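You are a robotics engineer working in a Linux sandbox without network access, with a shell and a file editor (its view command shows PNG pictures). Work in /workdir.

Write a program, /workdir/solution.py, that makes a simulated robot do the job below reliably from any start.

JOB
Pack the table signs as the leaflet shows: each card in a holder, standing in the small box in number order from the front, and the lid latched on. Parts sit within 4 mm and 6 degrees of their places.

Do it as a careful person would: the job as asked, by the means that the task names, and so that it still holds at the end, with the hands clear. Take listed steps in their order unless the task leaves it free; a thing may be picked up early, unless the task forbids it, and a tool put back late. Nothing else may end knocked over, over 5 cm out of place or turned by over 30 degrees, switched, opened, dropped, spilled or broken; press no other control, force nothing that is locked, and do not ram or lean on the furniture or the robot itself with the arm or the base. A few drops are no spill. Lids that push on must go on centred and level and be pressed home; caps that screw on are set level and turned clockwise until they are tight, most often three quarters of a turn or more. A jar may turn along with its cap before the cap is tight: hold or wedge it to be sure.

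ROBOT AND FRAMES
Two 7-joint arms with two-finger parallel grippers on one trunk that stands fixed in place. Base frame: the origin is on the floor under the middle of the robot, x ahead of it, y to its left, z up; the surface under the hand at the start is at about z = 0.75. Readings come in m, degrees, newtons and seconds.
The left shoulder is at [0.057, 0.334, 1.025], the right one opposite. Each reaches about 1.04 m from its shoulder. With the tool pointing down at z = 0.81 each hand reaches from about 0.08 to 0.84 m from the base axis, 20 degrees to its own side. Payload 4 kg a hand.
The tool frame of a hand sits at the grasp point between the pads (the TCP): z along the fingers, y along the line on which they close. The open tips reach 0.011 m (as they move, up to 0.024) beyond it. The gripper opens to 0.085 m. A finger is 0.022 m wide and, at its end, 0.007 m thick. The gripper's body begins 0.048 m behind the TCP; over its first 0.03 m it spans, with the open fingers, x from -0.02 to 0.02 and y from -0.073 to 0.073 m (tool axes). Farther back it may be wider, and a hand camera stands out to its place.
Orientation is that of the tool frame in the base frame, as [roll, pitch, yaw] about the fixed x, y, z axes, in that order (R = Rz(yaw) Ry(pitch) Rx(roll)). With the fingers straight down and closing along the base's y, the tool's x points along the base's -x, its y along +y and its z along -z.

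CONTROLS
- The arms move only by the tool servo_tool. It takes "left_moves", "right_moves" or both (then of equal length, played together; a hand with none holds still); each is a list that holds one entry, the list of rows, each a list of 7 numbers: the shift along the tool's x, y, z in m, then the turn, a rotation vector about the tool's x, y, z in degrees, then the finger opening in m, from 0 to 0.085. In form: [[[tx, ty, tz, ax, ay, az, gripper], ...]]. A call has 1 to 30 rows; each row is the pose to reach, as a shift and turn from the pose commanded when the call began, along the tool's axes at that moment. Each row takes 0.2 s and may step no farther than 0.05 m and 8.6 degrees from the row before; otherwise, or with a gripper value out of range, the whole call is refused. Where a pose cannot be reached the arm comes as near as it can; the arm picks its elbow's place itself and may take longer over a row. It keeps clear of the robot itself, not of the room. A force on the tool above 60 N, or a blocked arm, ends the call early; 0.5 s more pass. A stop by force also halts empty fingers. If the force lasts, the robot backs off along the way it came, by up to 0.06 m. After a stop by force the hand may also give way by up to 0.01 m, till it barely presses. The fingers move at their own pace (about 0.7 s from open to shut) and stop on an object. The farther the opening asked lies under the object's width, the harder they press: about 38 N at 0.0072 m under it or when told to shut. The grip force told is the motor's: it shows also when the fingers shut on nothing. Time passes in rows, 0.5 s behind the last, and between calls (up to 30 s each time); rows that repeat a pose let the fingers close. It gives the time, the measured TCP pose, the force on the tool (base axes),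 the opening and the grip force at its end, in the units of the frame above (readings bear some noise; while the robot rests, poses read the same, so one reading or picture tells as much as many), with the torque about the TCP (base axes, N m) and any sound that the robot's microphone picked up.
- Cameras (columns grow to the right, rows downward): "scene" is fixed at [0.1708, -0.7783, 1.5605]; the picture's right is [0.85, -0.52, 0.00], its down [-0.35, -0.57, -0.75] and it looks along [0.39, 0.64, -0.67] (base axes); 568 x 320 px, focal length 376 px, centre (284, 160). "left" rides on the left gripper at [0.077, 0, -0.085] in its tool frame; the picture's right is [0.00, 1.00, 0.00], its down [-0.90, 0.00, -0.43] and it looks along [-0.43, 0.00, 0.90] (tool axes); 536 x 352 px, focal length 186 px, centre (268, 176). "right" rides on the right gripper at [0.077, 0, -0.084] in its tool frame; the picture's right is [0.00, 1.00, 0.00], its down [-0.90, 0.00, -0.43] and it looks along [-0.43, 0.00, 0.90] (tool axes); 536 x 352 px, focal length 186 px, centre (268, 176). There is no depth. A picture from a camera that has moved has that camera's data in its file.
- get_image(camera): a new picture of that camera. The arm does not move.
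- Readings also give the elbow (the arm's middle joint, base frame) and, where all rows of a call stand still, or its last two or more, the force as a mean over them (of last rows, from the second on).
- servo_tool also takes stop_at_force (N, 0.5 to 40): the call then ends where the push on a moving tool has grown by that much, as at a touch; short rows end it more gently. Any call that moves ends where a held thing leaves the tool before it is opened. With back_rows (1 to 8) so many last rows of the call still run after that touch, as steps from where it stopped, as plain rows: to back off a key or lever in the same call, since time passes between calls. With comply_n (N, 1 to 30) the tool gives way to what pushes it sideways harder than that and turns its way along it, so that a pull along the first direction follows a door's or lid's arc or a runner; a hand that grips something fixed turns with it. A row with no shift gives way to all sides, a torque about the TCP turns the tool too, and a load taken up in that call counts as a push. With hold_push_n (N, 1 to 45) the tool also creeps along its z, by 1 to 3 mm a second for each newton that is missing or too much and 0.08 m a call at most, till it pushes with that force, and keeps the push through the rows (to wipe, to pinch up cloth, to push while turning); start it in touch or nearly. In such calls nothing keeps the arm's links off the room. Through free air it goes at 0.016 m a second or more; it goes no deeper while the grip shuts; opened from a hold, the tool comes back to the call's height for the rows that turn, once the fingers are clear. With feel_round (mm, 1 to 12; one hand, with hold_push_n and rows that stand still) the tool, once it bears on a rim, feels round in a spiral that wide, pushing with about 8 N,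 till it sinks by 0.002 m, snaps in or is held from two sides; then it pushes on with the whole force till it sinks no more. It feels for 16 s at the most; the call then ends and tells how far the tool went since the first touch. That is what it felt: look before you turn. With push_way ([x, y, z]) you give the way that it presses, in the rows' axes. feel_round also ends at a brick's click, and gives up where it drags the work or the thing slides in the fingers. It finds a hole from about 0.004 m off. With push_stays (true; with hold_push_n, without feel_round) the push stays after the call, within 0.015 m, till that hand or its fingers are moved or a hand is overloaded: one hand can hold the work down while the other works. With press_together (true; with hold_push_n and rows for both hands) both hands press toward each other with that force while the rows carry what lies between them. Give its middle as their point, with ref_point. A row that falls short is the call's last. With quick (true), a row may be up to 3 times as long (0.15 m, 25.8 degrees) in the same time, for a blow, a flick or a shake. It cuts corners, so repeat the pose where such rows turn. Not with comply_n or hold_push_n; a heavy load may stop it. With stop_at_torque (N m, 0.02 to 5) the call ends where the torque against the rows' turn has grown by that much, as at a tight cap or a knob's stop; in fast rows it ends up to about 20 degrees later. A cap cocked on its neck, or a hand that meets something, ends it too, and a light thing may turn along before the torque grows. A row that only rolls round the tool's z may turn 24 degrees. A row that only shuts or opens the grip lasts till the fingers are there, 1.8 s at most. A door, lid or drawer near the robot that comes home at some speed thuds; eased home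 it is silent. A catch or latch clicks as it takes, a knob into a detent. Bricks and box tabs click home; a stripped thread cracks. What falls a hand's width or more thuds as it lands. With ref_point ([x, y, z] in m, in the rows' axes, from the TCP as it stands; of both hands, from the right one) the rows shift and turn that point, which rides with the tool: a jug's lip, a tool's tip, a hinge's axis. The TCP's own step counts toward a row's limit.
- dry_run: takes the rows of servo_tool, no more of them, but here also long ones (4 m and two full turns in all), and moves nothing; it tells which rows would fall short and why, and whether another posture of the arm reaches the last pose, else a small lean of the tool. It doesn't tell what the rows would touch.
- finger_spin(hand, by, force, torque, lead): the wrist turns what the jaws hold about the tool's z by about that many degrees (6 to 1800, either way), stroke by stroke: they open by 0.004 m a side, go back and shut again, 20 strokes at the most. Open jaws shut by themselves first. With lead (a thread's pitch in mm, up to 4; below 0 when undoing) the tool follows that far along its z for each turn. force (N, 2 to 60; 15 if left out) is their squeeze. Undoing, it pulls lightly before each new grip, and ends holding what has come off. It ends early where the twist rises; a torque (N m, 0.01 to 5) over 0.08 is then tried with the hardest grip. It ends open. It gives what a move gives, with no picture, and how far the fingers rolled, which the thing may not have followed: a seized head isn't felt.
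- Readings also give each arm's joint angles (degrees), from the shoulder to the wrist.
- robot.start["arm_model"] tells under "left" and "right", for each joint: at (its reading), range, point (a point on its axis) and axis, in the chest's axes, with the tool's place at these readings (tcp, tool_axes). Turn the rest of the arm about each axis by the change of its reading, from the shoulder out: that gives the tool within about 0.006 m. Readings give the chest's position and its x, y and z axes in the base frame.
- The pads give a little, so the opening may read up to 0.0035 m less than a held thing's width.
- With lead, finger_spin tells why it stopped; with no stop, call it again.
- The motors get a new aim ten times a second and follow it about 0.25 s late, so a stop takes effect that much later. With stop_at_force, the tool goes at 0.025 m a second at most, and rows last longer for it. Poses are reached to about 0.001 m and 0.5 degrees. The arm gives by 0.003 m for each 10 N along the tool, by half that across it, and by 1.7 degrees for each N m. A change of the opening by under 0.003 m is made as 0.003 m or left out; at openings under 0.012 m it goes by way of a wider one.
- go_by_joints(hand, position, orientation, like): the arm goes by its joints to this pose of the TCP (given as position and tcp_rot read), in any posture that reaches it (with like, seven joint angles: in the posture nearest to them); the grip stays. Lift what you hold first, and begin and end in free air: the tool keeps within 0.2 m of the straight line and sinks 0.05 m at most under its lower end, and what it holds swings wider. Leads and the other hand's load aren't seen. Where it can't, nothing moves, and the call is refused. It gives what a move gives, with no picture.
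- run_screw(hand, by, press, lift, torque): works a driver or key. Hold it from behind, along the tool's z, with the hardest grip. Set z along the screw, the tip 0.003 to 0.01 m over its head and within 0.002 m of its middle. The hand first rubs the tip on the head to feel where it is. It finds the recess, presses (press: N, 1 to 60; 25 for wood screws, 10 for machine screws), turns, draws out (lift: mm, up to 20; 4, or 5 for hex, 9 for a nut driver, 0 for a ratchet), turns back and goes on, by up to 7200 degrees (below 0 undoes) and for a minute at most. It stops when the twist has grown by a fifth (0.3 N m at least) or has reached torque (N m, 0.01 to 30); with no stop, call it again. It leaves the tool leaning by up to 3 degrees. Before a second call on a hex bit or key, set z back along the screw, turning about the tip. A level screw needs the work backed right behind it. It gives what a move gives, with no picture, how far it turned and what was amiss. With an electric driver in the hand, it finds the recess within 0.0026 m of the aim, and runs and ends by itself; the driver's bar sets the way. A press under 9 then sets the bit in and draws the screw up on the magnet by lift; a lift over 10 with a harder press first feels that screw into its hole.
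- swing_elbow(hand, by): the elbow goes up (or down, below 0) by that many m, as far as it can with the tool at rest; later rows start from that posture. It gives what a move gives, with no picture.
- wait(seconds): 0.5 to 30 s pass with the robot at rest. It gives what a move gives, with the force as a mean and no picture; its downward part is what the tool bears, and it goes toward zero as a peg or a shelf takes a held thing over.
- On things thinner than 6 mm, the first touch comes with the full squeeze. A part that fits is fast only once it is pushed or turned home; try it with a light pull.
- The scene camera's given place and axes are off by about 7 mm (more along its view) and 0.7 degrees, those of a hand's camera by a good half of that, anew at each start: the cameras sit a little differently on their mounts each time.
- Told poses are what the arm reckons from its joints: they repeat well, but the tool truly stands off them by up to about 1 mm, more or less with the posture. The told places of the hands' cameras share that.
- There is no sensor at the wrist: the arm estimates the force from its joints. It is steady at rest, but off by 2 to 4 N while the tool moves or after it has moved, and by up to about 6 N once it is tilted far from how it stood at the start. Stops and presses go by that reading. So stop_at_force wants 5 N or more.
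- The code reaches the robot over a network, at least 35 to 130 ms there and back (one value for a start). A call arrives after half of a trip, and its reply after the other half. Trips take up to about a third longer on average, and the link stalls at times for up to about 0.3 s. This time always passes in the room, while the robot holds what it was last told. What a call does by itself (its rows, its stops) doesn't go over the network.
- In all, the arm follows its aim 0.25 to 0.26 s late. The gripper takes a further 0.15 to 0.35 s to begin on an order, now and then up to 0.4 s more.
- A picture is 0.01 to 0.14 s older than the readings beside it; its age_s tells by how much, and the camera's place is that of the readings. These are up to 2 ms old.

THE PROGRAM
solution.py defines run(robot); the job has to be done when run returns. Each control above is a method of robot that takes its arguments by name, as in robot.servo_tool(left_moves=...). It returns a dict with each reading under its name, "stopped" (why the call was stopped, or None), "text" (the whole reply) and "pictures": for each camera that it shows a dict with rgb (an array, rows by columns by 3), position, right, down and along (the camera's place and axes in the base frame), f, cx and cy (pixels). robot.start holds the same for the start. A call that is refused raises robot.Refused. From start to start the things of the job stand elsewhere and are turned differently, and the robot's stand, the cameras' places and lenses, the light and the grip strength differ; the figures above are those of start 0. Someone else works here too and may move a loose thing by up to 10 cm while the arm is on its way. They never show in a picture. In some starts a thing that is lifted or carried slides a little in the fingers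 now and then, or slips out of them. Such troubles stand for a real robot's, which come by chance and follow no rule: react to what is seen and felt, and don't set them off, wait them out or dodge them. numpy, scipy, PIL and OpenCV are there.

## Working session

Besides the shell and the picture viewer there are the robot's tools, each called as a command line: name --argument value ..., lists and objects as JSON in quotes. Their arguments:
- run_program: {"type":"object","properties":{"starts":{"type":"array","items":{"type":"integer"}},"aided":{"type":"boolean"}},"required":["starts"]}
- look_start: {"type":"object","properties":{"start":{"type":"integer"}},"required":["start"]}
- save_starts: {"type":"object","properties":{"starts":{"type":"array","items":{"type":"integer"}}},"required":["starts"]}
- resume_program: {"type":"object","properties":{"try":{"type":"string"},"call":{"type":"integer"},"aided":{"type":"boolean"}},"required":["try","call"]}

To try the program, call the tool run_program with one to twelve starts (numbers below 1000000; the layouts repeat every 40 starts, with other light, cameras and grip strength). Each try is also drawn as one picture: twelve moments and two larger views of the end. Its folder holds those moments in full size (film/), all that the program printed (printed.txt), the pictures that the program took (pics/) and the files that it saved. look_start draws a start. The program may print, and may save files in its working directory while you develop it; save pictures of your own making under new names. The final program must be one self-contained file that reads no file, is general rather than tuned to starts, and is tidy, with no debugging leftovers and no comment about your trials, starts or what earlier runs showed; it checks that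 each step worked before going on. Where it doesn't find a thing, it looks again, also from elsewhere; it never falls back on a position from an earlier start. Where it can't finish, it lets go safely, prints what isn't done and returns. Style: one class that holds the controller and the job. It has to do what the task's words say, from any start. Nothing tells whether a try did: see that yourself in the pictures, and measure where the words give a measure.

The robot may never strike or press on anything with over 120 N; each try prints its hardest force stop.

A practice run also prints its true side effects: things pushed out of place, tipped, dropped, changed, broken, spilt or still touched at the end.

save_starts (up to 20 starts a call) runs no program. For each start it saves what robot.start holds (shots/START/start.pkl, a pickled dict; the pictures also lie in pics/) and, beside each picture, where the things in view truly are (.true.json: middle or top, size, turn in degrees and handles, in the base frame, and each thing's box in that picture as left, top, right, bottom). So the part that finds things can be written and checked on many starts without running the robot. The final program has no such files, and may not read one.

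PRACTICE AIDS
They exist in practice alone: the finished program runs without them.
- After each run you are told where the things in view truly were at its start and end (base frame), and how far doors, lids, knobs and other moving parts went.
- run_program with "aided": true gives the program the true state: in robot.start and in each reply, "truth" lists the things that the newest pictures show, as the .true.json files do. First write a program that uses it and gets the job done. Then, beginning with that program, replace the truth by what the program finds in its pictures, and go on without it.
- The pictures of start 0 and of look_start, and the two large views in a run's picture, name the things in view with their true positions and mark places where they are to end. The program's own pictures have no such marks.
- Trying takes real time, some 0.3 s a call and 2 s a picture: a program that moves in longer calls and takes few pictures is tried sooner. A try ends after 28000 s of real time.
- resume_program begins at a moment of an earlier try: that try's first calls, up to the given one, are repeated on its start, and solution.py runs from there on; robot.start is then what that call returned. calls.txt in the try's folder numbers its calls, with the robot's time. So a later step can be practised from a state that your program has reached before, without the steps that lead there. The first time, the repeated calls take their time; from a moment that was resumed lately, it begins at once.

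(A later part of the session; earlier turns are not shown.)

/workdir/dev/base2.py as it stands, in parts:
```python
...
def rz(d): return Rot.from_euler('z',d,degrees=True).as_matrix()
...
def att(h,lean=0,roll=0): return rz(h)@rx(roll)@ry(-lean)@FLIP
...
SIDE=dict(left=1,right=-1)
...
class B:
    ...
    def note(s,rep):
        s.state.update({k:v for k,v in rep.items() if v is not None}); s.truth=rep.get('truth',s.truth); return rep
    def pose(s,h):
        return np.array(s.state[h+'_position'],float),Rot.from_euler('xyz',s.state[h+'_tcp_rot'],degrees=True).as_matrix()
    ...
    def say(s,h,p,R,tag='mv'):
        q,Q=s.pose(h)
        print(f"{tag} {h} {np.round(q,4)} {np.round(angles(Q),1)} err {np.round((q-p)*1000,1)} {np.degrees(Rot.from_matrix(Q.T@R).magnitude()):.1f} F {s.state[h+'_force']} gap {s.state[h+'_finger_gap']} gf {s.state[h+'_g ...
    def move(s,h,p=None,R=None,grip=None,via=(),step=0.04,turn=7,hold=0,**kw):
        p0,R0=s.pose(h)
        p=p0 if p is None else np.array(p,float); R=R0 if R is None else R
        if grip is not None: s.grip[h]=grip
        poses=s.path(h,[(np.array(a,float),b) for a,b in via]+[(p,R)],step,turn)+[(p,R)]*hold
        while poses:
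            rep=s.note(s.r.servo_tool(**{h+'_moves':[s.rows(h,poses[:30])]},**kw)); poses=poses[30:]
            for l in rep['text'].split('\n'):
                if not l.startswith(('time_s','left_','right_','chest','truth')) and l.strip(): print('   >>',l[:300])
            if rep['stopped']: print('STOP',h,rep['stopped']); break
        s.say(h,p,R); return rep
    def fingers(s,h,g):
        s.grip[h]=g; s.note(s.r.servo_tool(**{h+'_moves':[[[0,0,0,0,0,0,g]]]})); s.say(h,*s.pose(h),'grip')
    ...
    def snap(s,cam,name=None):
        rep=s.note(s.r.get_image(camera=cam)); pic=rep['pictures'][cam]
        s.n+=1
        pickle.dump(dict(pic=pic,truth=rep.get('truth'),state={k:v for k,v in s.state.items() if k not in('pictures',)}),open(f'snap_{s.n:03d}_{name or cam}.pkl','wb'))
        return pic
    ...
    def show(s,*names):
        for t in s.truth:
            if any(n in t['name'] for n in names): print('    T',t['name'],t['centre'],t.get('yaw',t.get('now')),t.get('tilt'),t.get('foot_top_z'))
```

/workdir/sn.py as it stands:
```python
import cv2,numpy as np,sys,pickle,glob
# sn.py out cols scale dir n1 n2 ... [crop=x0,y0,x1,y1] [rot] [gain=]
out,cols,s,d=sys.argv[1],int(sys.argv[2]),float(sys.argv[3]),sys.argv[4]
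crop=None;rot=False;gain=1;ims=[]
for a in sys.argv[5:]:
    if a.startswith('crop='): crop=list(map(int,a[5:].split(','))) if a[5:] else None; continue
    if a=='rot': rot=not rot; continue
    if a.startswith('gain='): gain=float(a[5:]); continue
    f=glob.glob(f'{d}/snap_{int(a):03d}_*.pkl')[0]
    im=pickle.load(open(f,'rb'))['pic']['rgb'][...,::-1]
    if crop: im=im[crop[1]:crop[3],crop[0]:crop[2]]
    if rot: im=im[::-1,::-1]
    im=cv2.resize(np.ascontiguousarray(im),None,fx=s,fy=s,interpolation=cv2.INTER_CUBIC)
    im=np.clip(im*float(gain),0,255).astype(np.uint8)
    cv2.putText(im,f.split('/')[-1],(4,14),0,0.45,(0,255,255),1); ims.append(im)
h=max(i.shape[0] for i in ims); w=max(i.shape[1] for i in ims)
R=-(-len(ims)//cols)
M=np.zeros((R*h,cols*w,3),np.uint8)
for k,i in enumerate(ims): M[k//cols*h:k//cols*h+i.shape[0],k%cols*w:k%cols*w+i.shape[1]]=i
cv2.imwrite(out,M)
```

run_program --starts '[0]' --aided true

```text
start 0: the program ran to its end; ended at 196 s after 162 calls; force stops 0; side effects: none; picture: runs/007_start0/film.png
truly, at the start (base frame, m): small clear box middle [0.541, -0.086, 0.797], turned -88.0 degrees; lid with the black handle middle [0.522, -0.376, 0.769], turned 48.0 degrees; acrylic sign holder middle [0.411, 0.137, 0.781], turned -90.0 degrees; red table card middle [0.538, 0.329, 0.791], turned -10.0 degrees; acrylic sign holder middle [0.51, 0.138, 0.781], turned -88.0 degrees; yellow table card middle [0.528, 0.27, 0.791], turned -10.0 degrees; acrylic sign holder middle [0.58, 0.132, 0.781], turned -93.0 degrees; green table card middle [0.543, 0.359, 0.791], turned -10.0 degrees; acrylic sign holder middle [0.701, 0.138, 0.781], turned -62.0 degrees; blue table card middle [0.532, 0.296, 0.791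], turned -10.0 degrees; right latch of the small box middle [0.545, -0.2, 0.81], turned to 158.0 degrees (shut 0.0, open 158.0); left latch of the small box middle [0.537, 0.027, 0.81], turned to 158.0 degrees (shut 0.0, open 158.0); card rack middle [0.535, 0.312, 0.76], turned -10.0 degrees; marker pack middle [0.465, 0.435, 0.759], turned -3.0 degrees; red timer middle [0.615, 0.435, 0.759], turned -95.0 degrees; table sign leaflet middle [0.759, -0.29, 0.895], turned -90.0 degrees
truly, at the end (base frame, m): small clear box middle [0.541, -0.086, 0.797], turned -88.0 degrees; lid with the black handle middle [0.522, -0.376, 0.769], turned 48.0 degrees; acrylic sign holder middle [0.603, -0.084, 0.785], turned -88.0 degrees; red table card middle [0.48, -0.09, 0.793], turned -88.0 degrees; acrylic sign holder middle [0.48, -0.089, 0.785], turned -88.0 degrees; yellow table card middle [0.52, -0.089, 0.793], turned -88.0 degrees; acrylic sign holder middle [0.561, -0.086, 0.785], turned -88.0 degrees; green table card middle [0.561, -0.086, 0.793], turned -88.0 degrees; acrylic sign holder middle [0.52, -0.088, 0.785], turned -88.0 degrees; blue table card middle [0.602, -0.084, 0.793], turned -88.0 degrees; left latch of the small box middle [0.537, 0.027, 0.81], turned to 157.7 degrees (shut 0.0, open 158.0); right latch of the small box middle [0.546, -0.2, 0.81], turned to 157.7 degrees (shut 0.0, open 158.0); table sign leaflet middle [0.759, -0.29, 0.895], turned -90.0 degrees
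truly, parts that move: right latch of the small box turns from 0 (shut) to 158 (open) degrees: 158 at the start, 157.7 to 158 on the way, 157.7 at the end; left latch of the small box turns from 0 (shut) to 158 (open) degrees: 158 at the start, 157.7 to 158 on the way, 157.7 at the end; brown kit box inner wall turns from 90 (shut) to 0 (open) degrees: -0 at the start, -0 to -0 on the way, -0 at the end; brown kit box left front ear turns from 90 (shut) to 0 (open) degrees: -0 at the start, -0 to -0 on the way, -0 at the end; brown kit box wall top turns from 90 (shut) to 0 (open) degrees: -0 at the start, -0 to -0 on the way, -0 at the end; brown kit box front wall turns from 90 (shut) to 0 (open) degrees: -0 at the start, -0 to -0 on the way, -0 at the end
]
    T yellow table card [0.52, -0.089, 0.793] -88.0 0 [0.758, 0.828]
    T green table card [0.561, -0.086, 0.793] -88.0 0 [0.758, 0.828]
    T blue table card [0.531, 0.291, 0.912] -10.0 3 [0.877, 0.947]
    T card rack [0.535, 0.312, 0.76] -10.0 0 [0.75, 0.77]
   >> left joints allow a turn about the tool's z of: [160.0, -270.0]
mv left [ 0.5402 -0.0568  0.9707] [-88.   30.3   0.1] err [ 0.2 -0.8  0.7] 0.3 F [2.6, -5.4, -3.3] gap 0.0017 gf 31.1 j [11, 38, -27, 79, -12, 50, 65] t 184.9
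   >> left joints allow a turn about the tool's z of: [140.0, -270.0]
mv left [ 0.603  -0.0727  0.9377] [-88.   30.2   0.1] err [0.1 0.1 0.4] 0.3 F [0.7, -4.5, -2.4] gap 0.0017 gf 30.8 j [13, 48, -24, 66, -10, 54, 65] t 186.1
   >> left joints allow a turn about the tool's z of: [150.0, -270.0]
mv left [ 0.6033 -0.0725  0.893 ] [-88.4  29.9   0.3] err [ 0.4  0.3 -0.3] 0.2 F [1.0, -4.1, -3.2] gap 0.0017 gf 31.0 j [13, 51, -25, 69, -9, 49, 67] t 187.2
   >> left joints allow a turn about the tool's z of: [150.0, -270.0]
mv left [ 0.6026 -0.0732  0.8942] [-88.4  29.9   0.2] err [-0.3 -0.4  0.9] 0.2 F [2.3, -4.1, -3.7] gap 0.0017 gf 30.6 j [13, 51, -25, 69, -9, 49, 67] t 187.9
   >> left joints allow a turn about the tool's z of: [150.0, -270.0]
mv left [ 0.6027 -0.0724  0.8467] [-88.   29.7  -0.1] err [-0.2  0.4 -0.6] 0.4 F [-0.6, -3.6, -2.8] gap 0.0017 gf 31.1 j [13, 54, -25, 71, -9, 43, 69] t 190.9
    T acrylic sign holder [0.603, -0.084, 0.785] -88.0 0 [0.754, 0.816]
    T acrylic sign holder [0.48, -0.089, 0.785] -88.0 0 [0.754, 0.816]
    T acrylic sign holder [0.561, -0.086, 0.785] -88.0 0 [0.754, 0.816]
    T acrylic sign holder [0.52, -0.088, 0.785] -88.0 0 [0.754, 0.816]
    T blue table card [0.602, -0.085, 0.809] -88.0 0 [0.774, 0.845]
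grip left [ 0.6027 -0.0724  0.8469] [-88.   29.7  -0.1] err [0. 0. 0.] 0.0 F [-0.7, -3.7, -2.8] gap 0.0139 gf 0.0 j [13, 54, -25, 71, -9, 44, 69] t 192.1
    T blue table card [0.602, -0.084, 0.793] -88.0 0 [0.758, 0.828]
   >> left joints allow a turn about the tool's z of: [150.0, -270.0]
mv left [ 0.6024 -0.0721  0.9269] [-88.   29.7  -0.1] err [-0.3  0.3  0. ] 0.0 F [1.1, -3.9, -3.9] gap 0.0139 gf 0.0 j [13, 48, -25, 66, -9, 53, 65] t 194.3
    T blue table card [0.602, -0.084, 0.793] -88.0 0 [0.758, 0.828]
   >> left joints allow a turn about the tool's z of: [140.0, -260.0]
mv left [ 0.6036 -0.0718  1.0071] [-87.9  29.6   0. ] err [0.9 0.6 0.2] 0.2 F [2.5, -2.9, -4.6] gap 0.0139 gf 0.0 j [14, 45, -25, 58, -9, 64, 61] t 195.5
```

```bash
cd /workdir; grep -v "joints allow" runs/007_start0/printed.txt | cut -c1-200 | grep -v "card rack" | head -150
```

```text
home left [0.4195 0.4197 1.1199] [-0.  -0.2  0.1] err [-0.5 -0.3 -0.1] 0.2 F [1.0, -3.5, -1.1] gap 0.0853 gf 0.1 j [-14, 8, 0, 84, 0, 88, 14] t 7.5
home right [ 0.4197 -0.4204  1.1198] [-0.1 -0.2 -0.1] err [-0.3 -0.4 -0.2] 0.2 F [-0.2, 1.0, -0.5] gap 0.0853 gf 0.1 j [-13, 8, 1, 84, 0, 88, 14] t 14.6
mv right [0.4104 0.1381 0.8888] [90.2  0.1 -0.2] err [-0.6  1.1  1.3] 0.3 F [-1.7, 0.0, 0.1] gap 0.0853 gf 0.0 j [40, 48, -26, 68, 21, 68, 23] t 18.7
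mv right [0.4117 0.1365 0.858 ] [89.7 -0.1 -0.1] err [ 0.7 -0.5  0.5] 0.3 F [-0.6, 1.0, 0.1] gap 0.0303 gf 0.0 j [40, 50, -26, 70, 21, 65, 23] t 20.4
mv right [0.4105 0.1375 0.8168] [90.3 -0.2 -0. ] err [-0.5  0.5 -0.7] 0.4 F [0.1, 0.2, -0.6] gap 0.0303 gf 0.0 j [40, 53, -26, 72, 24, 60, 21] t 21.6
grip right [0.4112 0.1369 0.8169] [90.3 -0.2 -0. ] err [0. 0. 0.] 0.0 F [-0.5, 0.4, -1.0] gap 0.0071 gf 38.3 j [40, 53, -26, 72, 24, 60, 21] t 22.9
mv right [0.4111 0.1367 0.9364] [90.3 -0.2  0.1] err [-0.1 -0.2 -0.5] 0.1 F [0.2, -0.4, -1.4] gap 0.0071 gf 37.8 j [40, 46, -28, 63, 20, 76, 24] t 24.5
    T acrylic sign holder [0.411, 0.136, 0.901] -90.0 0 [0.87, 0.932]
    T acrylic sign holder [0.51, 0.138, 0.781] -88.0 0 [0.75, 0.812]
    T acrylic sign holder [0.58, 0.132, 0.781] -93.0 0 [0.75, 0.812]
    T acrylic sign holder [0.701, 0.138, 0.781] -62.0 0 [0.75, 0.812]
mv right [ 0.5924 -0.0848  0.9305] [92.3 -0.  -8.2] err [-1.  -0.5 -1.3] 0.3 F [-0.8, 0.6, -1.4] gap 0.0071 gf 37.8 j [12, 40, -27, 75, 24, 63, 50] t 27.6
mv right [ 0.5929 -0.0841  0.842 ] [92.3 -0.2 -8. ] err [-0.5  0.2  0.2] 0.1 F [-1.5, -0.3, -1.3] gap 0.0071 gf 38.2 j [13, 46, -24, 81, 27, 51, 47] t 29.2
mv right [ 0.5937 -0.0845  0.8422] [92.2 -0.2 -7.9] err [ 0.3 -0.2  0.4] 0.1 F [-1.2, 0.1, -1.2] gap 0.0071 gf 38.0 j [13, 46, -24, 80, 27, 52, 47] t 29.9
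   >> stopped in row 7 (right hand): the force on the tool changed by as much as was asked; the commanded pose now lies on the row's line, as far along as the tool got
STOP right stopped in row 7 (right hand): the force on the tool changed by as much as was asked; the commanded pose now lies on the row's line, as far along as the tool got
mv right [ 0.5943 -0.084   0.8227] [92.3 -0.2 -7.8] err [0.9 0.3 5.9] 0.2 F [-1.5, 1.1, 2.8] gap 0.0071 gf 37.9 j [14, 48, -23, 81, 28, 49, 46] t 32.0
    T small clear box [0.542, -0.087, 0.798] -88.0 0 [0.75, 0.845]
    T acrylic sign holder [0.599, -0.085, 0.787] -88.0 8 [0.754, 0.821]
    T acrylic sign holder [0.51, 0.138, 0.781] -88.0 0 [0.75, 0.812]
    T acrylic sign holder [0.58, 0.132, 0.781] -93.0 0 [0.75, 0.812]
    T acrylic sign holder [0.701, 0.138, 0.781] -62.0 0 [0.75, 0.812]
grip right [ 0.5937 -0.0837  0.8226] [92.2 -0.2 -7.8] err [0. 0. 0.] 0.0 F [-0.5, 0.8, 0.5] gap 0.0163 gf 0.2 j [14, 48, -23, 81, 28, 49, 46] t 33.2
mv right [ 0.5933 -0.0841  0.9028] [92.2 -0.2 -7.8] err [-0.4 -0.4  0.2] 0.0 F [-0.2, -0.3, -0.2] gap 0.0163 gf 0.1 j [12, 42, -26, 76, 25, 60, 49] t 35.4
    T small clear box [0.542, -0.087, 0.798] -88.0 0 [0.75, 0.845]
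    T acrylic sign holder [0.603, -0.084, 0.785] -88.0 0 [0.754, 0.816]
    T acrylic sign holder [0.51, 0.138, 0.781] -88.0 0 [0.75, 0.812]
    T acrylic sign holder [0.58, 0.132, 0.781] -93.0 0 [0.75, 0.812]
    T acrylic sign holder [0.701, 0.138, 0.781] -62.0 0 [0.75, 0.812]
want [ 0.6025 -0.0839  0.784 ] 2.0
mv right [ 0.5936 -0.0835  1.0026] [92.3 -0.2 -7.8] err [-0.1  0.2  0. ] 0.1 F [-0.3, -0.2, -0.5] gap 0.0163 gf 0.1 j [13, 38, -28, 65, 22, 74, 53] t 36.6
mv right [0.5118 0.1296 0.8854] [91.8 19.9 -0.2] err [ 1.5 -0.4 -0.7] 0.3 F [-1.8, 0.2, -0.1] gap 0.0847 gf 0.0 j [22, 49, -32, 72, 12, 51, 44] t 39.1
mv right [0.5096 0.1309 0.8562] [91.9 20.1 -0.2] err [-0.7  0.9  0.1] 0.2 F [-0.8, 0.2, 0.3] gap 0.0303 gf 0.1 j [22, 51, -32, 74, 12, 47, 44] t 40.8
mv right [0.5106 0.1296 0.816 ] [92.  19.9  0. ] err [ 0.3 -0.4 -0.1] 0.1 F [-0.2, -0.1, 0.4] gap 0.0303 gf 0.1 j [22, 54, -31, 76, 13, 42, 44] t 41.9
grip right [0.5104 0.1294 0.8158] [91.9 20.2  0.4] err [0. 0. 0.] 0.0 F [-0.5, 0.0, 0.3] gap 0.0071 gf 37.7 j [22, 55, -31, 75, 13, 42, 45] t 43.3
mv right [0.511  0.1292 0.9356] [91.9 20.2  0.4] err [ 0.6 -0.2 -0.2] 0.0 F [-0.9, -0.6, 0.2] gap 0.0071 gf 38.3 j [22, 47, -34, 68, 10, 58, 44] t 45.6
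    T acrylic sign holder [0.603, -0.084, 0.785] -88.0 0 [0.754, 0.816]
    T acrylic sign holder [0.51, 0.138, 0.901] -88.0 0 [0.87, 0.933]
    T acrylic sign holder [0.58, 0.132, 0.781] -93.0 0 [0.75, 0.812]
    T acrylic sign holder [0.701, 0.138, 0.781] -62.0 0 [0.75, 0.812]
mv right [ 0.4932 -0.0957  0.9323] [91.9 20.  12.1] err [-0.4  0.6  1.2] 0.4 F [-1.6, -0.2, -0.6] gap 0.0071 gf 37.2 j [-9, 42, -41, 83, 3, 66, 63] t 48.2
mv right [ 0.4938 -0.0965  0.8412] [91.9 20.2 12.4] err [ 0.2 -0.2  0.1] 0.0 F [-1.2, 0.4, 0.3] gap 0.0071 gf 37.6 j [-8, 49, -38, 89, 6, 54, 65] t 49.8
mv right [ 0.4928 -0.0964  0.8415] [92.  20.1 12.6] err [-0.8 -0.1  0.4] 0.3 F [-0.9, 0.7, -1.3] gap 0.0071 gf 37.5 j [-8, 49, -38, 89, 6, 54, 65] t 51.3
   >> stopped in row 7 (right hand): the force on the tool changed by as much as was asked; the commanded pose now lies on the row's line, as far along as the tool got
STOP right stopped in row 7 (right hand): the force on the tool changed by as much as was asked; the commanded pose now lies on the row's line, as far along as the tool got
mv right [ 0.4938 -0.0964  0.8223] [92.  20.3 12.6] err [ 0.2 -0.1  6.2] 0.3 F [-1.1, 0.2, -0.1] gap 0.0071 gf 37.8 j [-7, 51, -38, 89, 7, 52, 65] t 53.4
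    T small clear box [0.541, -0.086, 0.797] -88.0 0 [0.75, 0.845]
    T acrylic sign holder [0.603, -0.084, 0.785] -88.0 0 [0.754, 0.816]
    T acrylic sign holder [0.486, -0.088, 0.788] -88.0 12 [0.754, 0.823]
    T acrylic sign holder [0.58, 0.132, 0.781] -93.0 0 [0.75, 0.812]
    T acrylic sign holder [0.701, 0.138, 0.781] -62.0 0 [0.75, 0.812]
grip right [ 0.4936 -0.0963  0.8222] [92.  20.2 12.6] err [0. 0. 0.] 0.0 F [-1.3, 0.7, -0.4] gap 0.0163 gf 0.3 j [-7, 51, -38, 89, 7, 52, 65] t 54.6
mv right [ 0.4932 -0.0955  0.9031] [91.9 20.3 12.4] err [-0.4  0.8  0.9] 0.2 F [-2.0, 1.3, -0.5] gap 0.0163 gf 0.1 j [-8, 44, -40, 86, 4, 62, 64] t 56.8
    T small clear box [0.541, -0.086, 0.797] -88.0 0 [0.75, 0.845]
    T acrylic sign holder [0.603, -0.084, 0.785] -88.0 0 [0.754, 0.816]
    T acrylic sign holder [0.48, -0.088, 0.785] -88.0 0 [0.754, 0.816]
    T acrylic sign holder [0.58, 0.132, 0.781] -93.0 0 [0.75, 0.812]
    T acrylic sign holder [0.701, 0.138, 0.781] -62.0 0 [0.75, 0.812]
want [ 0.4795 -0.0881  0.784 ] 2.0
mv right [ 0.4196 -0.4205  1.1002] [ 0.2  0.2 -0.2] err [-0.4 -0.5  0.2] 0.3 F [-1.0, 0.2, 0.2] gap 0.0163 gf 0.1 j [-28, 9, -17, 88, 3, 84, 12] t 60.3
mv left [0.5808 0.1416 0.8855] [-92.9  25.1   0.2] err [ 0.3 -0.3  0.2] 0.2 F [1.8, -3.1, -2.7] gap 0.0853 gf 0.1 j [-8, 43, -25, 84, -10, 53, 89] t 64.2
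mv left [0.5799 0.1423 0.8546] [-93.1  25.1  -0.2] err [-0.6  0.4 -0.7] 0.2 F [2.1, -4.5, -1.7] gap 0.0303 gf 0.1 j [-8, 46, -25, 85, -10, 49, 90] t 65.4
mv left [0.5809 0.143  0.8156] [-93.1  24.7  -0.1] err [0.4 1.1 0.3] 0.3 F [1.1, -3.7, -3.0] gap 0.0303 gf 0.1 j [-8, 50, -24, 87, -9, 45, 91] t 66.5
grip left [0.5809 0.1431 0.8158] [-93.1  24.7  -0.1] err [0. 0. 0.] 0.0 F [1.3, -3.6, -2.8] gap 0.0071 gf 38.0 j [-8, 49, -24, 87, -9, 44, 91] t 67.9
mv left [0.581  0.1431 0.9359] [-93.   24.6  -0.1] err [0.1 0.  0.1] 0.1 F [2.3, -2.9, -4.2] gap 0.0071 gf 38.1 j [-8, 40, -26, 80, -10, 60, 86] t 69.4
    T acrylic sign holder [0.603, -0.084, 0.785] -88.0 0 [0.754, 0.816]
    T acrylic sign holder [0.48, -0.088, 0.785] -88.0 0 [0.754, 0.816]
    T acrylic sign holder [0.58, 0.132, 0.901] -93.0 0 [0.87, 0.933]
    T acrylic sign holder [0.701, 0.138, 0.781] -62.0 0 [0.75, 0.812]
mv left [ 0.5617 -0.075   0.9293] [-87.8  25.    0.2] err [ 0.3 -0.9  0.5] 0.5 F [3.8, -3.4, -2.4] gap 0.0071 gf 37.5 j [19, 44, -20, 72, -9, 52, 61] t 71.8
mv left [ 0.5609 -0.0732  0.8387] [-88.4  24.9  -0.2] err [-0.5  0.9 -0.1] 0.3 F [2.9, -2.1, -2.6] gap 0.0071 gf 37.6 j [18, 50, -21, 77, -8, 41, 64] t 73.4
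mv left [ 0.5615 -0.0753  0.8387] [-88.4  24.   -0.3] err [ 0.1 -1.2 -0.1] 0.8 F [1.4, -2.6, -4.3] gap 0.0071 gf 37.6 j [19, 51, -20, 76, -8, 42, 64] t 74.2
   >> stopped in row 7 (left hand): the force on the tool changed by as much as was asked; the commanded pose now lies on the row's line, as far along as the tool got
STOP left stopped in row 7 (left hand): the force on the tool changed by as much as was asked; the commanded pose now lies on the row's line, as far along as the tool got
mv left [ 0.5616 -0.0741  0.8197] [-87.9  24.8  -0.1] err [0.2 0.  5.9] 0.2 F [1.4, -3.3, -1.7] gap 0.0071 gf 38.1 j [18, 52, -20, 78, -8, 39, 65] t 76.2
    T small clear box [0.541, -0.086, 0.797] -88.0 0 [0.75, 0.845]
    T acrylic sign holder [0.603, -0.084, 0.785] -88.0 0 [0.754, 0.816]
    T acrylic sign holder [0.48, -0.088, 0.785] -88.0 0 [0.754, 0.816]
    T acrylic sign holder [0.561, -0.085, 0.785] -88.0 0 [0.754, 0.817]
    T acrylic sign holder [0.701, 0.138, 0.781] -62.0 0 [0.75, 0.812]
grip left [ 0.5616 -0.0741  0.8197] [-87.9  24.8  -0.1] err [0. 0. 0.] 0.0 F [1.8, -3.0, -1.9] gap 0.0163 gf 0.1 j [18, 52, -20, 78, -8, 39, 65] t 77.2
mv left [ 0.5614 -0.0738  0.9002] [-87.9  24.8   0. ] err [-0.2  0.3  0.5] 0.1 F [0.5, -2.6, -4.2] gap 0.0163 gf 0.1 j [18, 46, -21, 74, -8, 49, 61] t 79.4
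    T small clear box [0.541, -0.086, 0.797] -88.0 0 [0.75, 0.845]
    T acrylic sign holder [0.603, -0.084, 0.785] -88.0 0 [0.754, 0.816]
    T acrylic sign holder [0.48, -0.088, 0.785] -88.0 0 [0.754, 0.816]
    T acrylic sign holder [0.561, -0.085, 0.785] -88.0 0 [0.754, 0.816]
    T acrylic sign holder [0.701, 0.138, 0.781] -62.0 0 [0.75, 0.812]
want [ 0.5615 -0.0853  0.784 ] 2.0
mv left [ 0.5611 -0.0733  0.9999] [-87.8  24.7   0. ] err [-0.5  0.8  0.2] 0.2 F [1.2, -5.0, -5.6] gap 0.0163 gf 0.1 j [19, 40, -21, 65, -8, 63, 57] t 80.6
mv left [0.6972 0.146  0.8829] [-62.4  25.2  -0.3] err [ 0.9 -0.8 -2.4] 0.5 F [0.5, -3.9, -1.8] gap 0.0847 gf 0.0 j [-2, 48, -16, 72, -12, 47, 61] t 83.3
mv left [0.696  0.1465 0.8558] [-61.5  25.   -0.1] err [-0.3 -0.3  0.5] 0.5 F [1.2, -3.1, -3.4] gap 0.0299 gf 0.2 j [-1, 49, -15, 74, -13, 43, 63] t 85.0
mv left [0.6971 0.1462 0.815 ] [-62.1  25.1   0. ] err [ 0.8 -0.6 -0.3] 0.1 F [2.2, -4.3, -2.8] gap 0.0299 gf 0.0 j [-2, 53, -16, 75, -13, 39, 65] t 86.1
grip left [0.6971 0.1463 0.815 ] [-62.1  25.1   0. ] err [0. 0. 0.] 0.0 F [2.1, -4.6, -2.2] gap 0.0071 gf 37.8 j [-2, 53, -16, 75, -13, 39, 65] t 87.5
mv left [0.6964 0.1468 0.9355] [-62.1  24.9  -0. ] err [-0.7  0.5  0.5] 0.2 F [1.9, -2.8, -3.9] gap 0.0071 gf 37.5 j [-1, 44, -15, 68, -12, 54, 59] t 89.0
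    T acrylic sign holder [0.603, -0.084, 0.785] -88.0 0 [0.754, 0.816]
    T acrylic sign holder [0.48, -0.088, 0.785] -88.0 0 [0.754, 0.816]
    T acrylic sign holder [0.561, -0.085, 0.785] -88.0 0 [0.754, 0.816]
    T acrylic sign holder [0.7, 0.138, 0.902] -62.0 0 [0.871, 0.933]
mv left [ 0.5211 -0.0771  0.9269] [-88.1  24.9   0.1] err [ 0.5  0.4 -1.1] 0.2 F [2.9, -1.0, -3.3] gap 0.0071 gf 37.8 j [19, 40, -21, 80, -9, 47, 59] t 92.0
mv left [ 0.5204 -0.0783  0.8383] [-88.2  25.3   0.1] err [-0.2 -0.8  0.3] 0.2 F [-0.4, -2.9, -2.7] gap 0.0071 gf 37.6 j [18, 47, -22, 86, -8, 35, 63] t 93.7
mv left [ 0.5209 -0.0775  0.8382] [-88.2  25.3   0. ] err [0.3 0.  0.2] 0.2 F [0.7, -3.6, -3.1] gap 0.0071 gf 37.8 j [18, 47, -22, 86, -8, 35, 63] t 94.5
   >> stopped in row 7 (left hand): the force on the tool changed by as much as was asked; the commanded pose now lies on the row's line, as far along as the tool got
STOP left stopped in row 7 (left hand): the force on the tool changed by as much as was asked; the commanded pose now lies on the row's line, as far along as the tool got
mv left [ 0.5208 -0.0778  0.8188] [-88.3  25.2   0.1] err [ 0.2 -0.3  5.8] 0.2 F [3.0, -5.3, -2.3] gap 0.0071 gf 37.7 j [18, 49, -22, 86, -8, 33, 63] t 96.7
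    T small clear box [0.541, -0.086, 0.797] -88.0 0 [0.75, 0.845]
    T acrylic sign holder [0.603, -0.084, 0.785] -88.0 0 [0.754, 0.816]
    T acrylic sign holder [0.48, -0.088, 0.785] -88.0 0 [0.754, 0.816]
    T acrylic sign holder [0.561, -0.085, 0.785] -88.0 0 [0.754, 0.816]
    T acrylic sign holder [0.52, -0.087, 0.785] -88.0 0 [0.754, 0.817]
grip left [ 0.5208 -0.0778  0.8188] [-88.3  25.2   0.1] err [0. 0. 0.] 0.0 F [2.6, -5.1, -2.6] gap 0.0163 gf 0.1 j [18, 49, -22, 86, -8, 33, 63] t 97.9
mv left [ 0.5206 -0.0785  0.8992] [-88.2  25.   -0.2] err [-0.2 -0.7  0.4] 0.3 F [2.6, -4.3, -4.1] gap 0.0163 gf 0.0 j [18, 42, -22, 82, -8, 44, 60] t 100.1
    T small clear box [0.541, -0.086, 0.797] -88.0 0 [0.75, 0.845]
    T acrylic sign holder [0.603, -0.084, 0.785] -88.0 0 [0.754, 0.816]
    T acrylic sign holder [0.48, -0.088, 0.785] -88.0 0 [0.754, 0.816]
    T acrylic sign holder [0.561, -0.085, 0.785] -88.0 0 [0.754, 0.816]
    T acrylic sign holder [0.52, -0.087, 0.785] -88.0 0 [0.754, 0.816]
want [ 0.5205 -0.0867  0.784 ] 2.0
mv left [ 0.5209 -0.0776  0.9989] [-88.1  25.1   0.1] err [0.1 0.2 0.1] 0.2 F [2.3, -3.8, -3.1] gap 0.0163 gf 0.0 j [19, 36, -23, 73, -8, 57, 56] t 101.3
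mv left [0.5394 0.3308 0.9011] [-10.    0.1  -3.1] err [ 1.  -0.3 -0.8] 0.1 F [0.4, -2.9, -1.4] gap 0.0853 gf 0.2 j [1, 31, 6, 92, -7, 57, 17] t 104.8
mv left [0.5379 0.334  0.8718] [-10.1  -0.1  -3.1] err [-0.8  0.8 -0.1] 0.2 F [1.1, -3.8, -0.2] gap 0.0139 gf 0.1 j [1, 34, 5, 94, -8, 53, 18] t 106.2
mv left [0.5388 0.3308 0.8317] [-10.1  -0.   -2.7] err [ 0.4 -0.3 -0.2] 0.3 F [1.4, -2.9, -1.2] gap 0.0139 gf 0.1 j [1, 37, 5, 97, -8, 47, 18] t 107.6
grip left [0.5391 0.3308 0.8319] [-10.    0.1  -2.6] err [0. 0. 0.] 0.0 F [1.2, -3.4, -1.3] gap 0.0017 gf 31.1 j [1, 37, 5, 97, -8, 47, 18] t 108.8
mv left [0.5393 0.337  0.9524] [-10.1  -0.   -2.6] err [-0.9  0.   0.7] 0.1 F [2.9, -2.5, -2.0] gap 0.0017 gf 30.7 j [1, 28, 6, 88, -6, 65, 17] t 110.5
    T red table card [0.538, 0.335, 0.911] -10.0 3 [0.876, 0.946]
    T yellow table card [0.528, 0.27, 0.791] -10.0 3 [0.756, 0.826]
    T green table card [0.543, 0.358, 0.791] -10.0 3 [0.756, 0.826]
    T blue table card [0.532, 0.296, 0.791] -10.0 3 [0.756, 0.826]
mv left [ 0.5418 -0.0554  0.9712] [-87.6   0.2   0. ] err [1.8 0.6 1.2] 0.4 F [2.3, -0.1, -2.1] gap 0.0017 gf 31.0 j [34, 47, -12, 50, 9, 84, 44] t 113.9
mv left [ 0.479  -0.0886  0.9407] [-88.1   0.5   0.5] err [-0.8  0.2 -0.2] 0.4 F [1.0, -2.2, -1.7] gap 0.0017 gf 30.8 j [39, 44, -13, 62, 9, 74, 38] t 115.3
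mv left [ 0.4802 -0.0881  0.8975] [-88.2  -0.3   0.3] err [0.4 0.7 0.6] 0.5 F [1.2, -2.0, -2.0] gap 0.0017 gf 30.8 j [39, 46, -12, 65, 10, 69, 37] t 116.4
mv left [ 0.4792 -0.0891  0.8967] [-88.2   0.    0.8] err [-0.6 -0.3 -0.2] 0.5 F [2.6, -1.2, -1.8] gap 0.0017 gf 31.1 j [39, 46, -12, 66, 10, 68, 37] t 117.2
mv left [ 0.4804 -0.089   0.8504] [-87.7   0.3   0.4] err [ 0.6 -0.2 -0.5] 0.4 F [1.2, -2.2, -1.4] gap 0.0017 gf 31.1 j [39, 49, -12, 69, 10, 62, 36] t 120.2
    T acrylic sign holder [0.603, -0.084, 0.785] -88.0 0 [0.754, 0.816]
    T red table card [0.48, -0.089, 0.809] -88.0 0 [0.774, 0.845]
    T acrylic sign holder [0.48, -0.089, 0.785] -88.0 0 [0.754, 0.817]
    T acrylic sign holder [0.561, -0.085, 0.785] -88.0 0 [0.754, 0.816]
    T acrylic sign holder [0.52, -0.087, 0.785] -88.0 0 [0.754, 0.816]
grip left [ 0.4805 -0.0892  0.8511] [-87.8   0.2   0.2] err [0. 0. 0.] 0.0 F [1.6, -3.1, -1.1] gap 0.0139 gf 0.1 j [39, 49, -12, 69, 10, 63, 36] t 121.4
    T red table card [0.48, -0.09, 0.793] -88.0 0 [0.758, 0.828]
mv left [ 0.4801 -0.0887  0.931 ] [-87.8   0.2   0.2] err [-0.4  0.5 -0.1] 0.0 F [-0.4, -2.5, -2.0] gap 0.0139 gf 0.1 j [39, 44, -13, 62, 9, 74, 37] t 123.5
    T red table card [0.48, -0.09, 0.793] -88.0 0 [0.758, 0.828]
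mv left [ 0.4807 -0.0893  1.0107] [-87.8   0.2   0.2] err [ 0.2 -0.1 -0.4] 0.0 F [1.5, -2.3, -1.1] gap 0.0139 gf 0.1 j [39, 42, -13, 52, 9, 86, 38] t 124.7
mv left [0.5202 0.2741 0.9002] [-9.9 19.7 -2.9] err [-0.1  0.6 -0.3] 0.3 F [0.8, -4.6, -1.2] gap 0.0847 gf 0.1 j [4, 20, 1, 117, -12, 24, 17] t 128.3
mv left [0.5203 0.2745 0.8707] [-9.9 20.3 -3.1] err [-0.3 -1.   0.3] 0.4 F [0.5, -3.2, -2.7] gap 0.0136 gf 0.1 j [2, 24, -2, 119, -14, 18, 19] t 130.2
mv left [0.5208 0.2733 0.8303] [-10.   19.8  -2.9] err [ 0.5 -0.2 -0.2] 0.2 F [1.3, -2.1, -3.1] gap 0.0136 gf 0.0 j [1, 29, -4, 121, -15, 11, 20] t 131.8
grip left [0.5207 0.2733 0.8305] [-10.   19.8  -2.9] err [0. 0. 0.] 0.0 F [1.2, -2.1, -3.0] gap 0.0017 gf 31.4 j [1, 29, -4, 121, -15, 11, 20] t 133.1
mv left [0.5217 0.2802 0.9504] [-9.9 19.7 -2.8] err [-0.1  0.7  0.1] 0.1 F [2.5, -4.6, -2.5] gap 0.0017 gf 30.4 j [6, 15, 4, 112, -11, 34, 16] t 134.9
    T red table card [0.48, -0.09, 0.793] -88.0 0 [0.758, 0.828]
    T yellow table card [0.528, 0.276, 0.911] -10.0 3 [0.876, 0.946]
    T green table card [0.543, 0.359, 0.791] -10.0 3 [0.756, 0.826]
```

View /workdir/runs/007_start0/film.png

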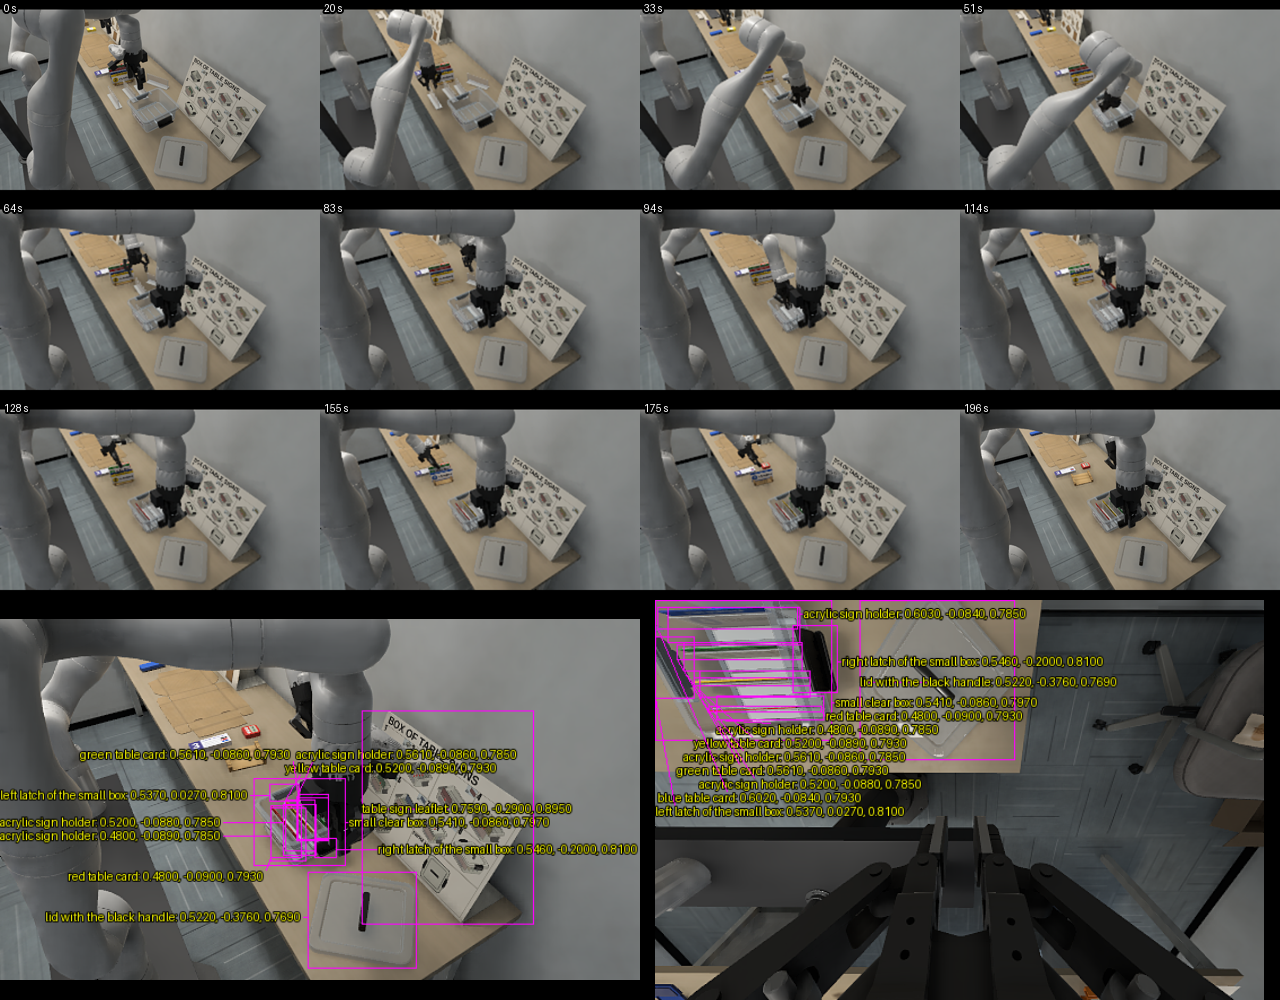

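```bash
cd /workdir; sed -i "s/'chest','truth'))/'chest','truth','left joints','right joints'))/" dev/base2.py; cat > dev/e5.py <<'E'
def run(robot):
    b=B(robot)
    c=np.array([0.541,-0.0865,0]); yaw=2; Z=rz(yaw)
    W=lambda x,y,z:c+Z@np.array([x,y,z])
    b.move('left',(0.45,0.3,1.05),att(-60,20),grip=0.085)
    h='right'
    P=np.array([0.522,-0.376,0.75]); Q=rz(48); R=att(48)
    b.move(h,P+[0,0,0.14],R,grip=0.085); b.snap(h,'lid')
    b.move(h,P+[0,0,0.08],R,grip=0.04,hold=3); b.snap(h,'lid')
    b.move(h,P+[0,0,0.025],R,step=0.005,stop_at_force=6)
    p,R=b.pose(h); b.move(h,p+[0,0,0.004],R); b.fingers(h,0)
    p,R=b.pose(h); rel_p=R.T@(P-p); rel_R=R.T@Q
    b.snap(h,'held')
    b.move(h,p+[0,0,0.15],R,step=0.02); b.snap(h,'held'); b.show('lid')
    Qg=rz(yaw+90); Pg=W(0,0,0.845); Rg=Qg@rel_R.T; pg=Pg-Rg@rel_p
    b.move(h,pg+[0,0,0.05],Rg,step=0.025); b.snap(h,'over'); b.show('lid')
    b.move(h,pg+[0,0,0.005],Rg,step=0.02); b.snap(h,'low'); b.show('lid')
    b.move(h,pg-[0,0,0.025],Rg,step=0.004,stop_at_force=6); b.snap(h,'down'); b.show('lid','small clear')
    b.move(h,pg-[0,0,0.025],Rg,step=0.002,stop_at_force=20); b.show('lid','small clear')
    b.note(robot.wait(seconds=0.5)); b.say(h,*b.pose(h))
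    b.fingers(h,0.04)
    p,R=b.pose(h); b.move(h,p+[0,0,0.08],R,grip=0.085); b.snap(h,'done'); b.show('lid','small clear')
    for h in SIDE:
        s=SIDE[h]
        R=att(yaw-s*70,60)
        b.move(h,W(-0.03,s*0.19,0.93),R,grip=0.085); b.snap(h,'latch')
        R=att(yaw-s*75,72)
        b.move(h,W(-0.02,s*0.19,0.83),R,grip=0,hold=3); b.snap(h,'latch')
E
cat dev/base2.py dev/e5.py > solution.py
```

```text
(no output)
```

resume_program --try "007_start0" --call 162 --aided true

```text
start 0: the program ran to its end; ended at 231 s after 30 calls; force stops 0; side effects: none; picture: runs/008_start0/film.png
truly, at the start (base frame, m): small clear box middle [0.541, -0.086, 0.797], turned -88.0 degrees; lid with the black handle middle [0.522, -0.376, 0.769], turned 48.0 degrees; acrylic sign holder middle [0.411, 0.137, 0.781], turned -90.0 degrees; red table card middle [0.538, 0.329, 0.791], turned -10.0 degrees; acrylic sign holder middle [0.51, 0.138, 0.781], turned -88.0 degrees; yellow table card middle [0.528, 0.27, 0.791], turned -10.0 degrees; acrylic sign holder middle [0.58, 0.132, 0.781], turned -93.0 degrees; green table card middle [0.543, 0.359, 0.791], turned -10.0 degrees; acrylic sign holder middle [0.701, 0.138, 0.781], turned -62.0 degrees; blue table card middle [0.532, 0.296, 0.791], turned -10.0 degrees; right latch of the small box middle [0.545, -0.2, 0.81], turned to 158.0 degrees (shut 0.0, open 158.0); left latch of the small box middle [0.537, 0.027, 0.81], turned to 158.0 degrees (shut 0.0, open 158.0); card rack middle [0.535, 0.312, 0.76], turned -10.0 degrees; marker pack middle [0.465, 0.435, 0.759], turned -3.0 degrees; red timer middle [0.615, 0.435, 0.759], turned -95.0 degrees; table sign leaflet middle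 [0.759, -0.29, 0.895], turned -90.0 degrees
truly, at the end (base frame, m): small clear box middle [0.541, -0.086, 0.797], turned -88.0 degrees; lid with the black handle middle [0.541, -0.087, 0.85], turned 92.0 degrees; acrylic sign holder middle [0.603, -0.084, 0.785], turned -88.0 degrees; red table card middle [0.48, -0.09, 0.793], turned -88.0 degrees; acrylic sign holder middle [0.48, -0.089, 0.785], turned -88.0 degrees; yellow table card middle [0.52, -0.089, 0.793], turned -88.0 degrees; acrylic sign holder middle [0.561, -0.086, 0.785], turned -88.0 degrees; green table card middle [0.561, -0.086, 0.793], turned -88.0 degrees; acrylic sign holder middle [0.52, -0.088, 0.785], turned -88.0 degrees; blue table card middle [0.602, -0.084, 0.793], turned -88.0 degrees; left latch of the small box middle [0.537, 0.027, 0.81], turned to 157.7 degrees (shut 0.0, open 158.0); right latch of the small box middle [0.546, -0.2, 0.81], turned to 157.7 degrees (shut 0.0, open 158.0); table sign leaflet middle [0.759, -0.29, 0.895], turned -90.0 degrees; card rack middle [0.535, 0.312, 0.76], turned -10.0 degrees; marker pack middle [0.465, 0.435, 0.759], turned -3.0 degrees; red timer middle [0.615, 0.435, 0.759], turned -95.0 degrees
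truly, parts that move: right latch of the small box turns from 0 (shut) to 158 (open) degrees: 158 at the start, 157.7 to 158 on the way, 157.7 at the end; left latch of the small box turns from 0 (shut) to 158 (open) degrees: 158 at the start, 157.7 to 158 on the way, 157.7 at the end; brown kit box inner wall turns from 90 (shut) to 0 (open) degrees: -0 at the start, -0 to -0 on the way, -0 at the end; brown kit box left front ear turns from 90 (shut) to 0 (open) degrees: -0 at the start, -0 to -0 on the way, -0 at the end; brown kit box wall top turns from 90 (shut) to 0 (open) degrees: -0 at the start, -0 to -0 on the way, -0 at the end; brown kit box front wall turns from 90 (shut) to 0 (open) degrees: -0 at the start, -0 to -0 on the way, -0 at the end
49, 0.889]
   >> stopped in row 7 (right hand): the force on the tool changed by as much as was asked; the commanded pose now lies on the row's line, as far along as the tool got
STOP right stopped in row 7 (right hand): the force on the tool changed by as much as was asked; the commanded pose now lies on the row's line, as far along as the tool got
mv right [ 0.5411 -0.086   0.8654] [92.2  0.2 -0.1] err [ 0.3  0.3 11.6] 0.2 F [-0.8, 1.7, 1.6] gap 0.0156 gf 37.7 j [9, 45, -32, 81, 26, 61, 46] t 216.1
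    T small clear box [0.541, -0.086, 0.797] -88.0 0 [0.75, 0.845]
    T lid with the black handle [0.541, -0.087, 0.85] 92.0 0 [0.831, 0.87]
   >> stopped in row 6 (right hand): the force on the tool changed by as much as was asked; the commanded pose now lies on the row's line, as far along as the tool got
STOP right stopped in row 6 (right hand): the force on the tool changed by as much as was asked; the commanded pose now lies on the row's line, as far along as the tool got
mv right [ 0.5411 -0.0859  0.8654] [91.7  0.3 -0.2] err [ 0.3  0.4 11.6] 0.4 F [-1.3, 1.2, 1.4] gap 0.0156 gf 37.5 j [9, 45, -32, 81, 26, 61, 46] t 218.2
    T small clear box [0.541, -0.086, 0.797] -88.0 0 [0.75, 0.845]
    T lid with the black handle [0.541, -0.087, 0.851] 92.0 0 [0.831, 0.87]
mv right [ 0.5405 -0.0868  0.8654] [91.7  0.3 -0.2] err [0. 0. 0.] 0.0 F [-2.1, 0.7, 2.0] gap 0.0156 gf 38.2 j [9, 45, -32, 82, 26, 61, 46] t 219.2
grip right [ 0.5405 -0.0869  0.8654] [91.7  0.3 -0.2] err [0. 0. 0.] 0.0 F [-2.0, 0.8, 0.9] gap 0.0405 gf 0.0 j [9, 45, -32, 82, 26, 61, 46] t 220.6
mv right [ 0.5409 -0.0864  0.9452] [91.7  0.2  0.2] err [ 0.4  0.5 -0.2] 0.4 F [-0.6, -0.5, -0.5] gap 0.0853 gf 0.1 j [8, 40, -34, 74, 22, 72, 49] t 222.1
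    T small clear box [0.541, -0.086, 0.797] -88.0 0 [0.75, 0.845]
    T lid with the black handle [0.541, -0.087, 0.85] 92.0 0 [0.831, 0.869]
mv left [0.5042 0.1023 0.9304] [-68.1  60.   -0. ] err [-0.2 -0.   0.4] 0.1 F [1.3, -5.8, -3.9] gap 0.0853 gf 0.0 j [-47, 59, -70, 124, -68, 2, 141] t 224.9
mv left [0.5147 0.1032 0.8298] [-73.1  71.8   0.2] err [ 0.3  0.5 -0.2] 0.3 F [1.4, -6.1, -2.8] gap 0.0 gf 30.6 j [-49, 87, -64, 117, -51, 7, 153] t 226.8
mv right [ 0.5177 -0.2774  0.9304] [72.1 60.2 -0.5] err [0.1 0.  0.4] 0.6 F [-1.1, 0.6, 1.2] gap 0.0853 gf 0.1 j [-68, 62, -68, 109, -9, 36, 98] t 229.2
mv right [ 0.5274 -0.277   0.829 ] [77.1 71.9  0.5] err [-0.2  0.1 -1. ] 0.5 F [-2.4, 0.3, 1.3] gap 0.0 gf 27.4 j [-66, 86, -63, 99, -3, 42, 110] t 230.9
```

```bash
cd /workdir; cat runs/008_start0/printed.txt | cut -c1-200 | head -20; python3 sn.py v/m.png 3 1.2 runs/008_start0 1 2 3 4 5 6 7 8 9 10 11 12
```

```text
mv left [0.4504 0.2999 1.0479] [-60.   20.3  -0.4] err [ 0.4 -0.1 -2.1] 0.5 F [0.6, -4.0, -5.3] gap 0.0853 gf 0.1 j [-24, 7, -14, 102, -19, 65, 77] t 199.0
mv right [ 0.523  -0.3757  0.8895] [48.2 -0.2 -0. ] err [ 1.   0.3 -0.5] 0.3 F [-0.3, 0.4, 0.8] gap 0.0853 gf 0.1 j [-21, 33, -23, 96, 15, 55, 40] t 200.9
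mv right [ 0.5212 -0.3765  0.8305] [48.   0.2  0.1] err [-0.8 -0.5  0.5] 0.2 F [-0.6, 0.1, 0.1] gap 0.0405 gf 0.1 j [-20, 38, -21, 100, 18, 46, 38] t 202.6
   >> stopped in row 12 (right hand): the force on the tool changed by as much as was asked; the commanded pose now lies on the row's line, as far along as the tool got
STOP right stopped in row 12 (right hand): the force on the tool changed by as much as was asked; the commanded pose now lies on the row's line, as far along as the tool got
mv right [ 0.5213 -0.3757  0.7802] [48.   0.1  0.1] err [-0.7  0.3  5.2] 0.1 F [-1.2, 0.7, 1.3] gap 0.0405 gf 0.2 j [-18, 43, -18, 102, 20, 38, 36] t 205.8
mv right [ 0.5221 -0.3759  0.7838] [48.   0.2  0. ] err [ 0.8 -0.2 -0.4] 0.1 F [-0.6, 0.1, -1.0] gap 0.0405 gf 0.0 j [-18, 43, -19, 102, 20, 39, 36] t 206.5
grip right [ 0.522  -0.3757  0.7838] [48.   0.2  0. ] err [0. 0. 0.] 0.0 F [-0.3, 0.9, 0.5] gap 0.0156 gf 38.2 j [-18, 43, -19, 102, 20, 39, 36] t 207.7
mv right [ 0.5223 -0.3757  0.934 ] [47.9  0.2  0.1] err [0.3 0.  0.2] 0.1 F [-0.5, 0.4, -1.9] gap 0.0156 gf 38.0 j [-22, 29, -24, 92, 13, 61, 42] t 209.9
    T lid with the black handle [0.522, -0.376, 0.919] 48.0 0 [0.9, 0.938]
mv right [ 0.5408 -0.0857  0.9269] [91.8 -0.2  0.1] err [ 0.   0.6 -1.9] 0.5 F [-1.9, -0.1, -1.3] gap 0.0156 gf 37.7 j [9, 41, -33, 76, 22, 70, 48] t 212.9
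    T lid with the black handle [0.541, -0.086, 0.912] 92.0 0 [0.893, 0.932]
mv right [ 0.5414 -0.0862  0.8838] [92.3  0.3 -0.2] err [0.6 0.1 0. ] 0.4 F [-0.1, 0.9, -0.7] gap 0.0156 gf 37.2 j [9, 44, -32, 80, 24, 63, 48] t 214.1
    T lid with the black handle [0.541, -0.087, 0.869] 92.0 0 [0.849, 0.889]
   >> stopped in row 7 (right hand): the force on the tool changed by as much as was asked; the commanded pose now lies on the row's line, as far along as the tool got
STOP right stopped in row 7 (right hand): the force on the tool changed by as much as was asked; the commanded pose now lies on the row's line, as far along as the tool got
mv right [ 0.5411 -0.086   0.8654] [92.2  0.2 -0.1] err [ 0.3  0.3 11.6] 0.2 F [-0.8, 1.7, 1.6] gap 0.0156 gf 37.7 j [9, 45, -32, 81, 26, 61, 46] t 216.1
    T small clear box [0.541, -0.086, 0.797] -88.0 0 [0.75, 0.845]
    T lid with the black handle [0.541, -0.087, 0.85] 92.0 0 [0.831, 0.87]
   >> stopped in row 6 (right hand): the force on the tool changed by as much as was asked; the commanded pose now lies on the row's line, as far along as the tool got
```

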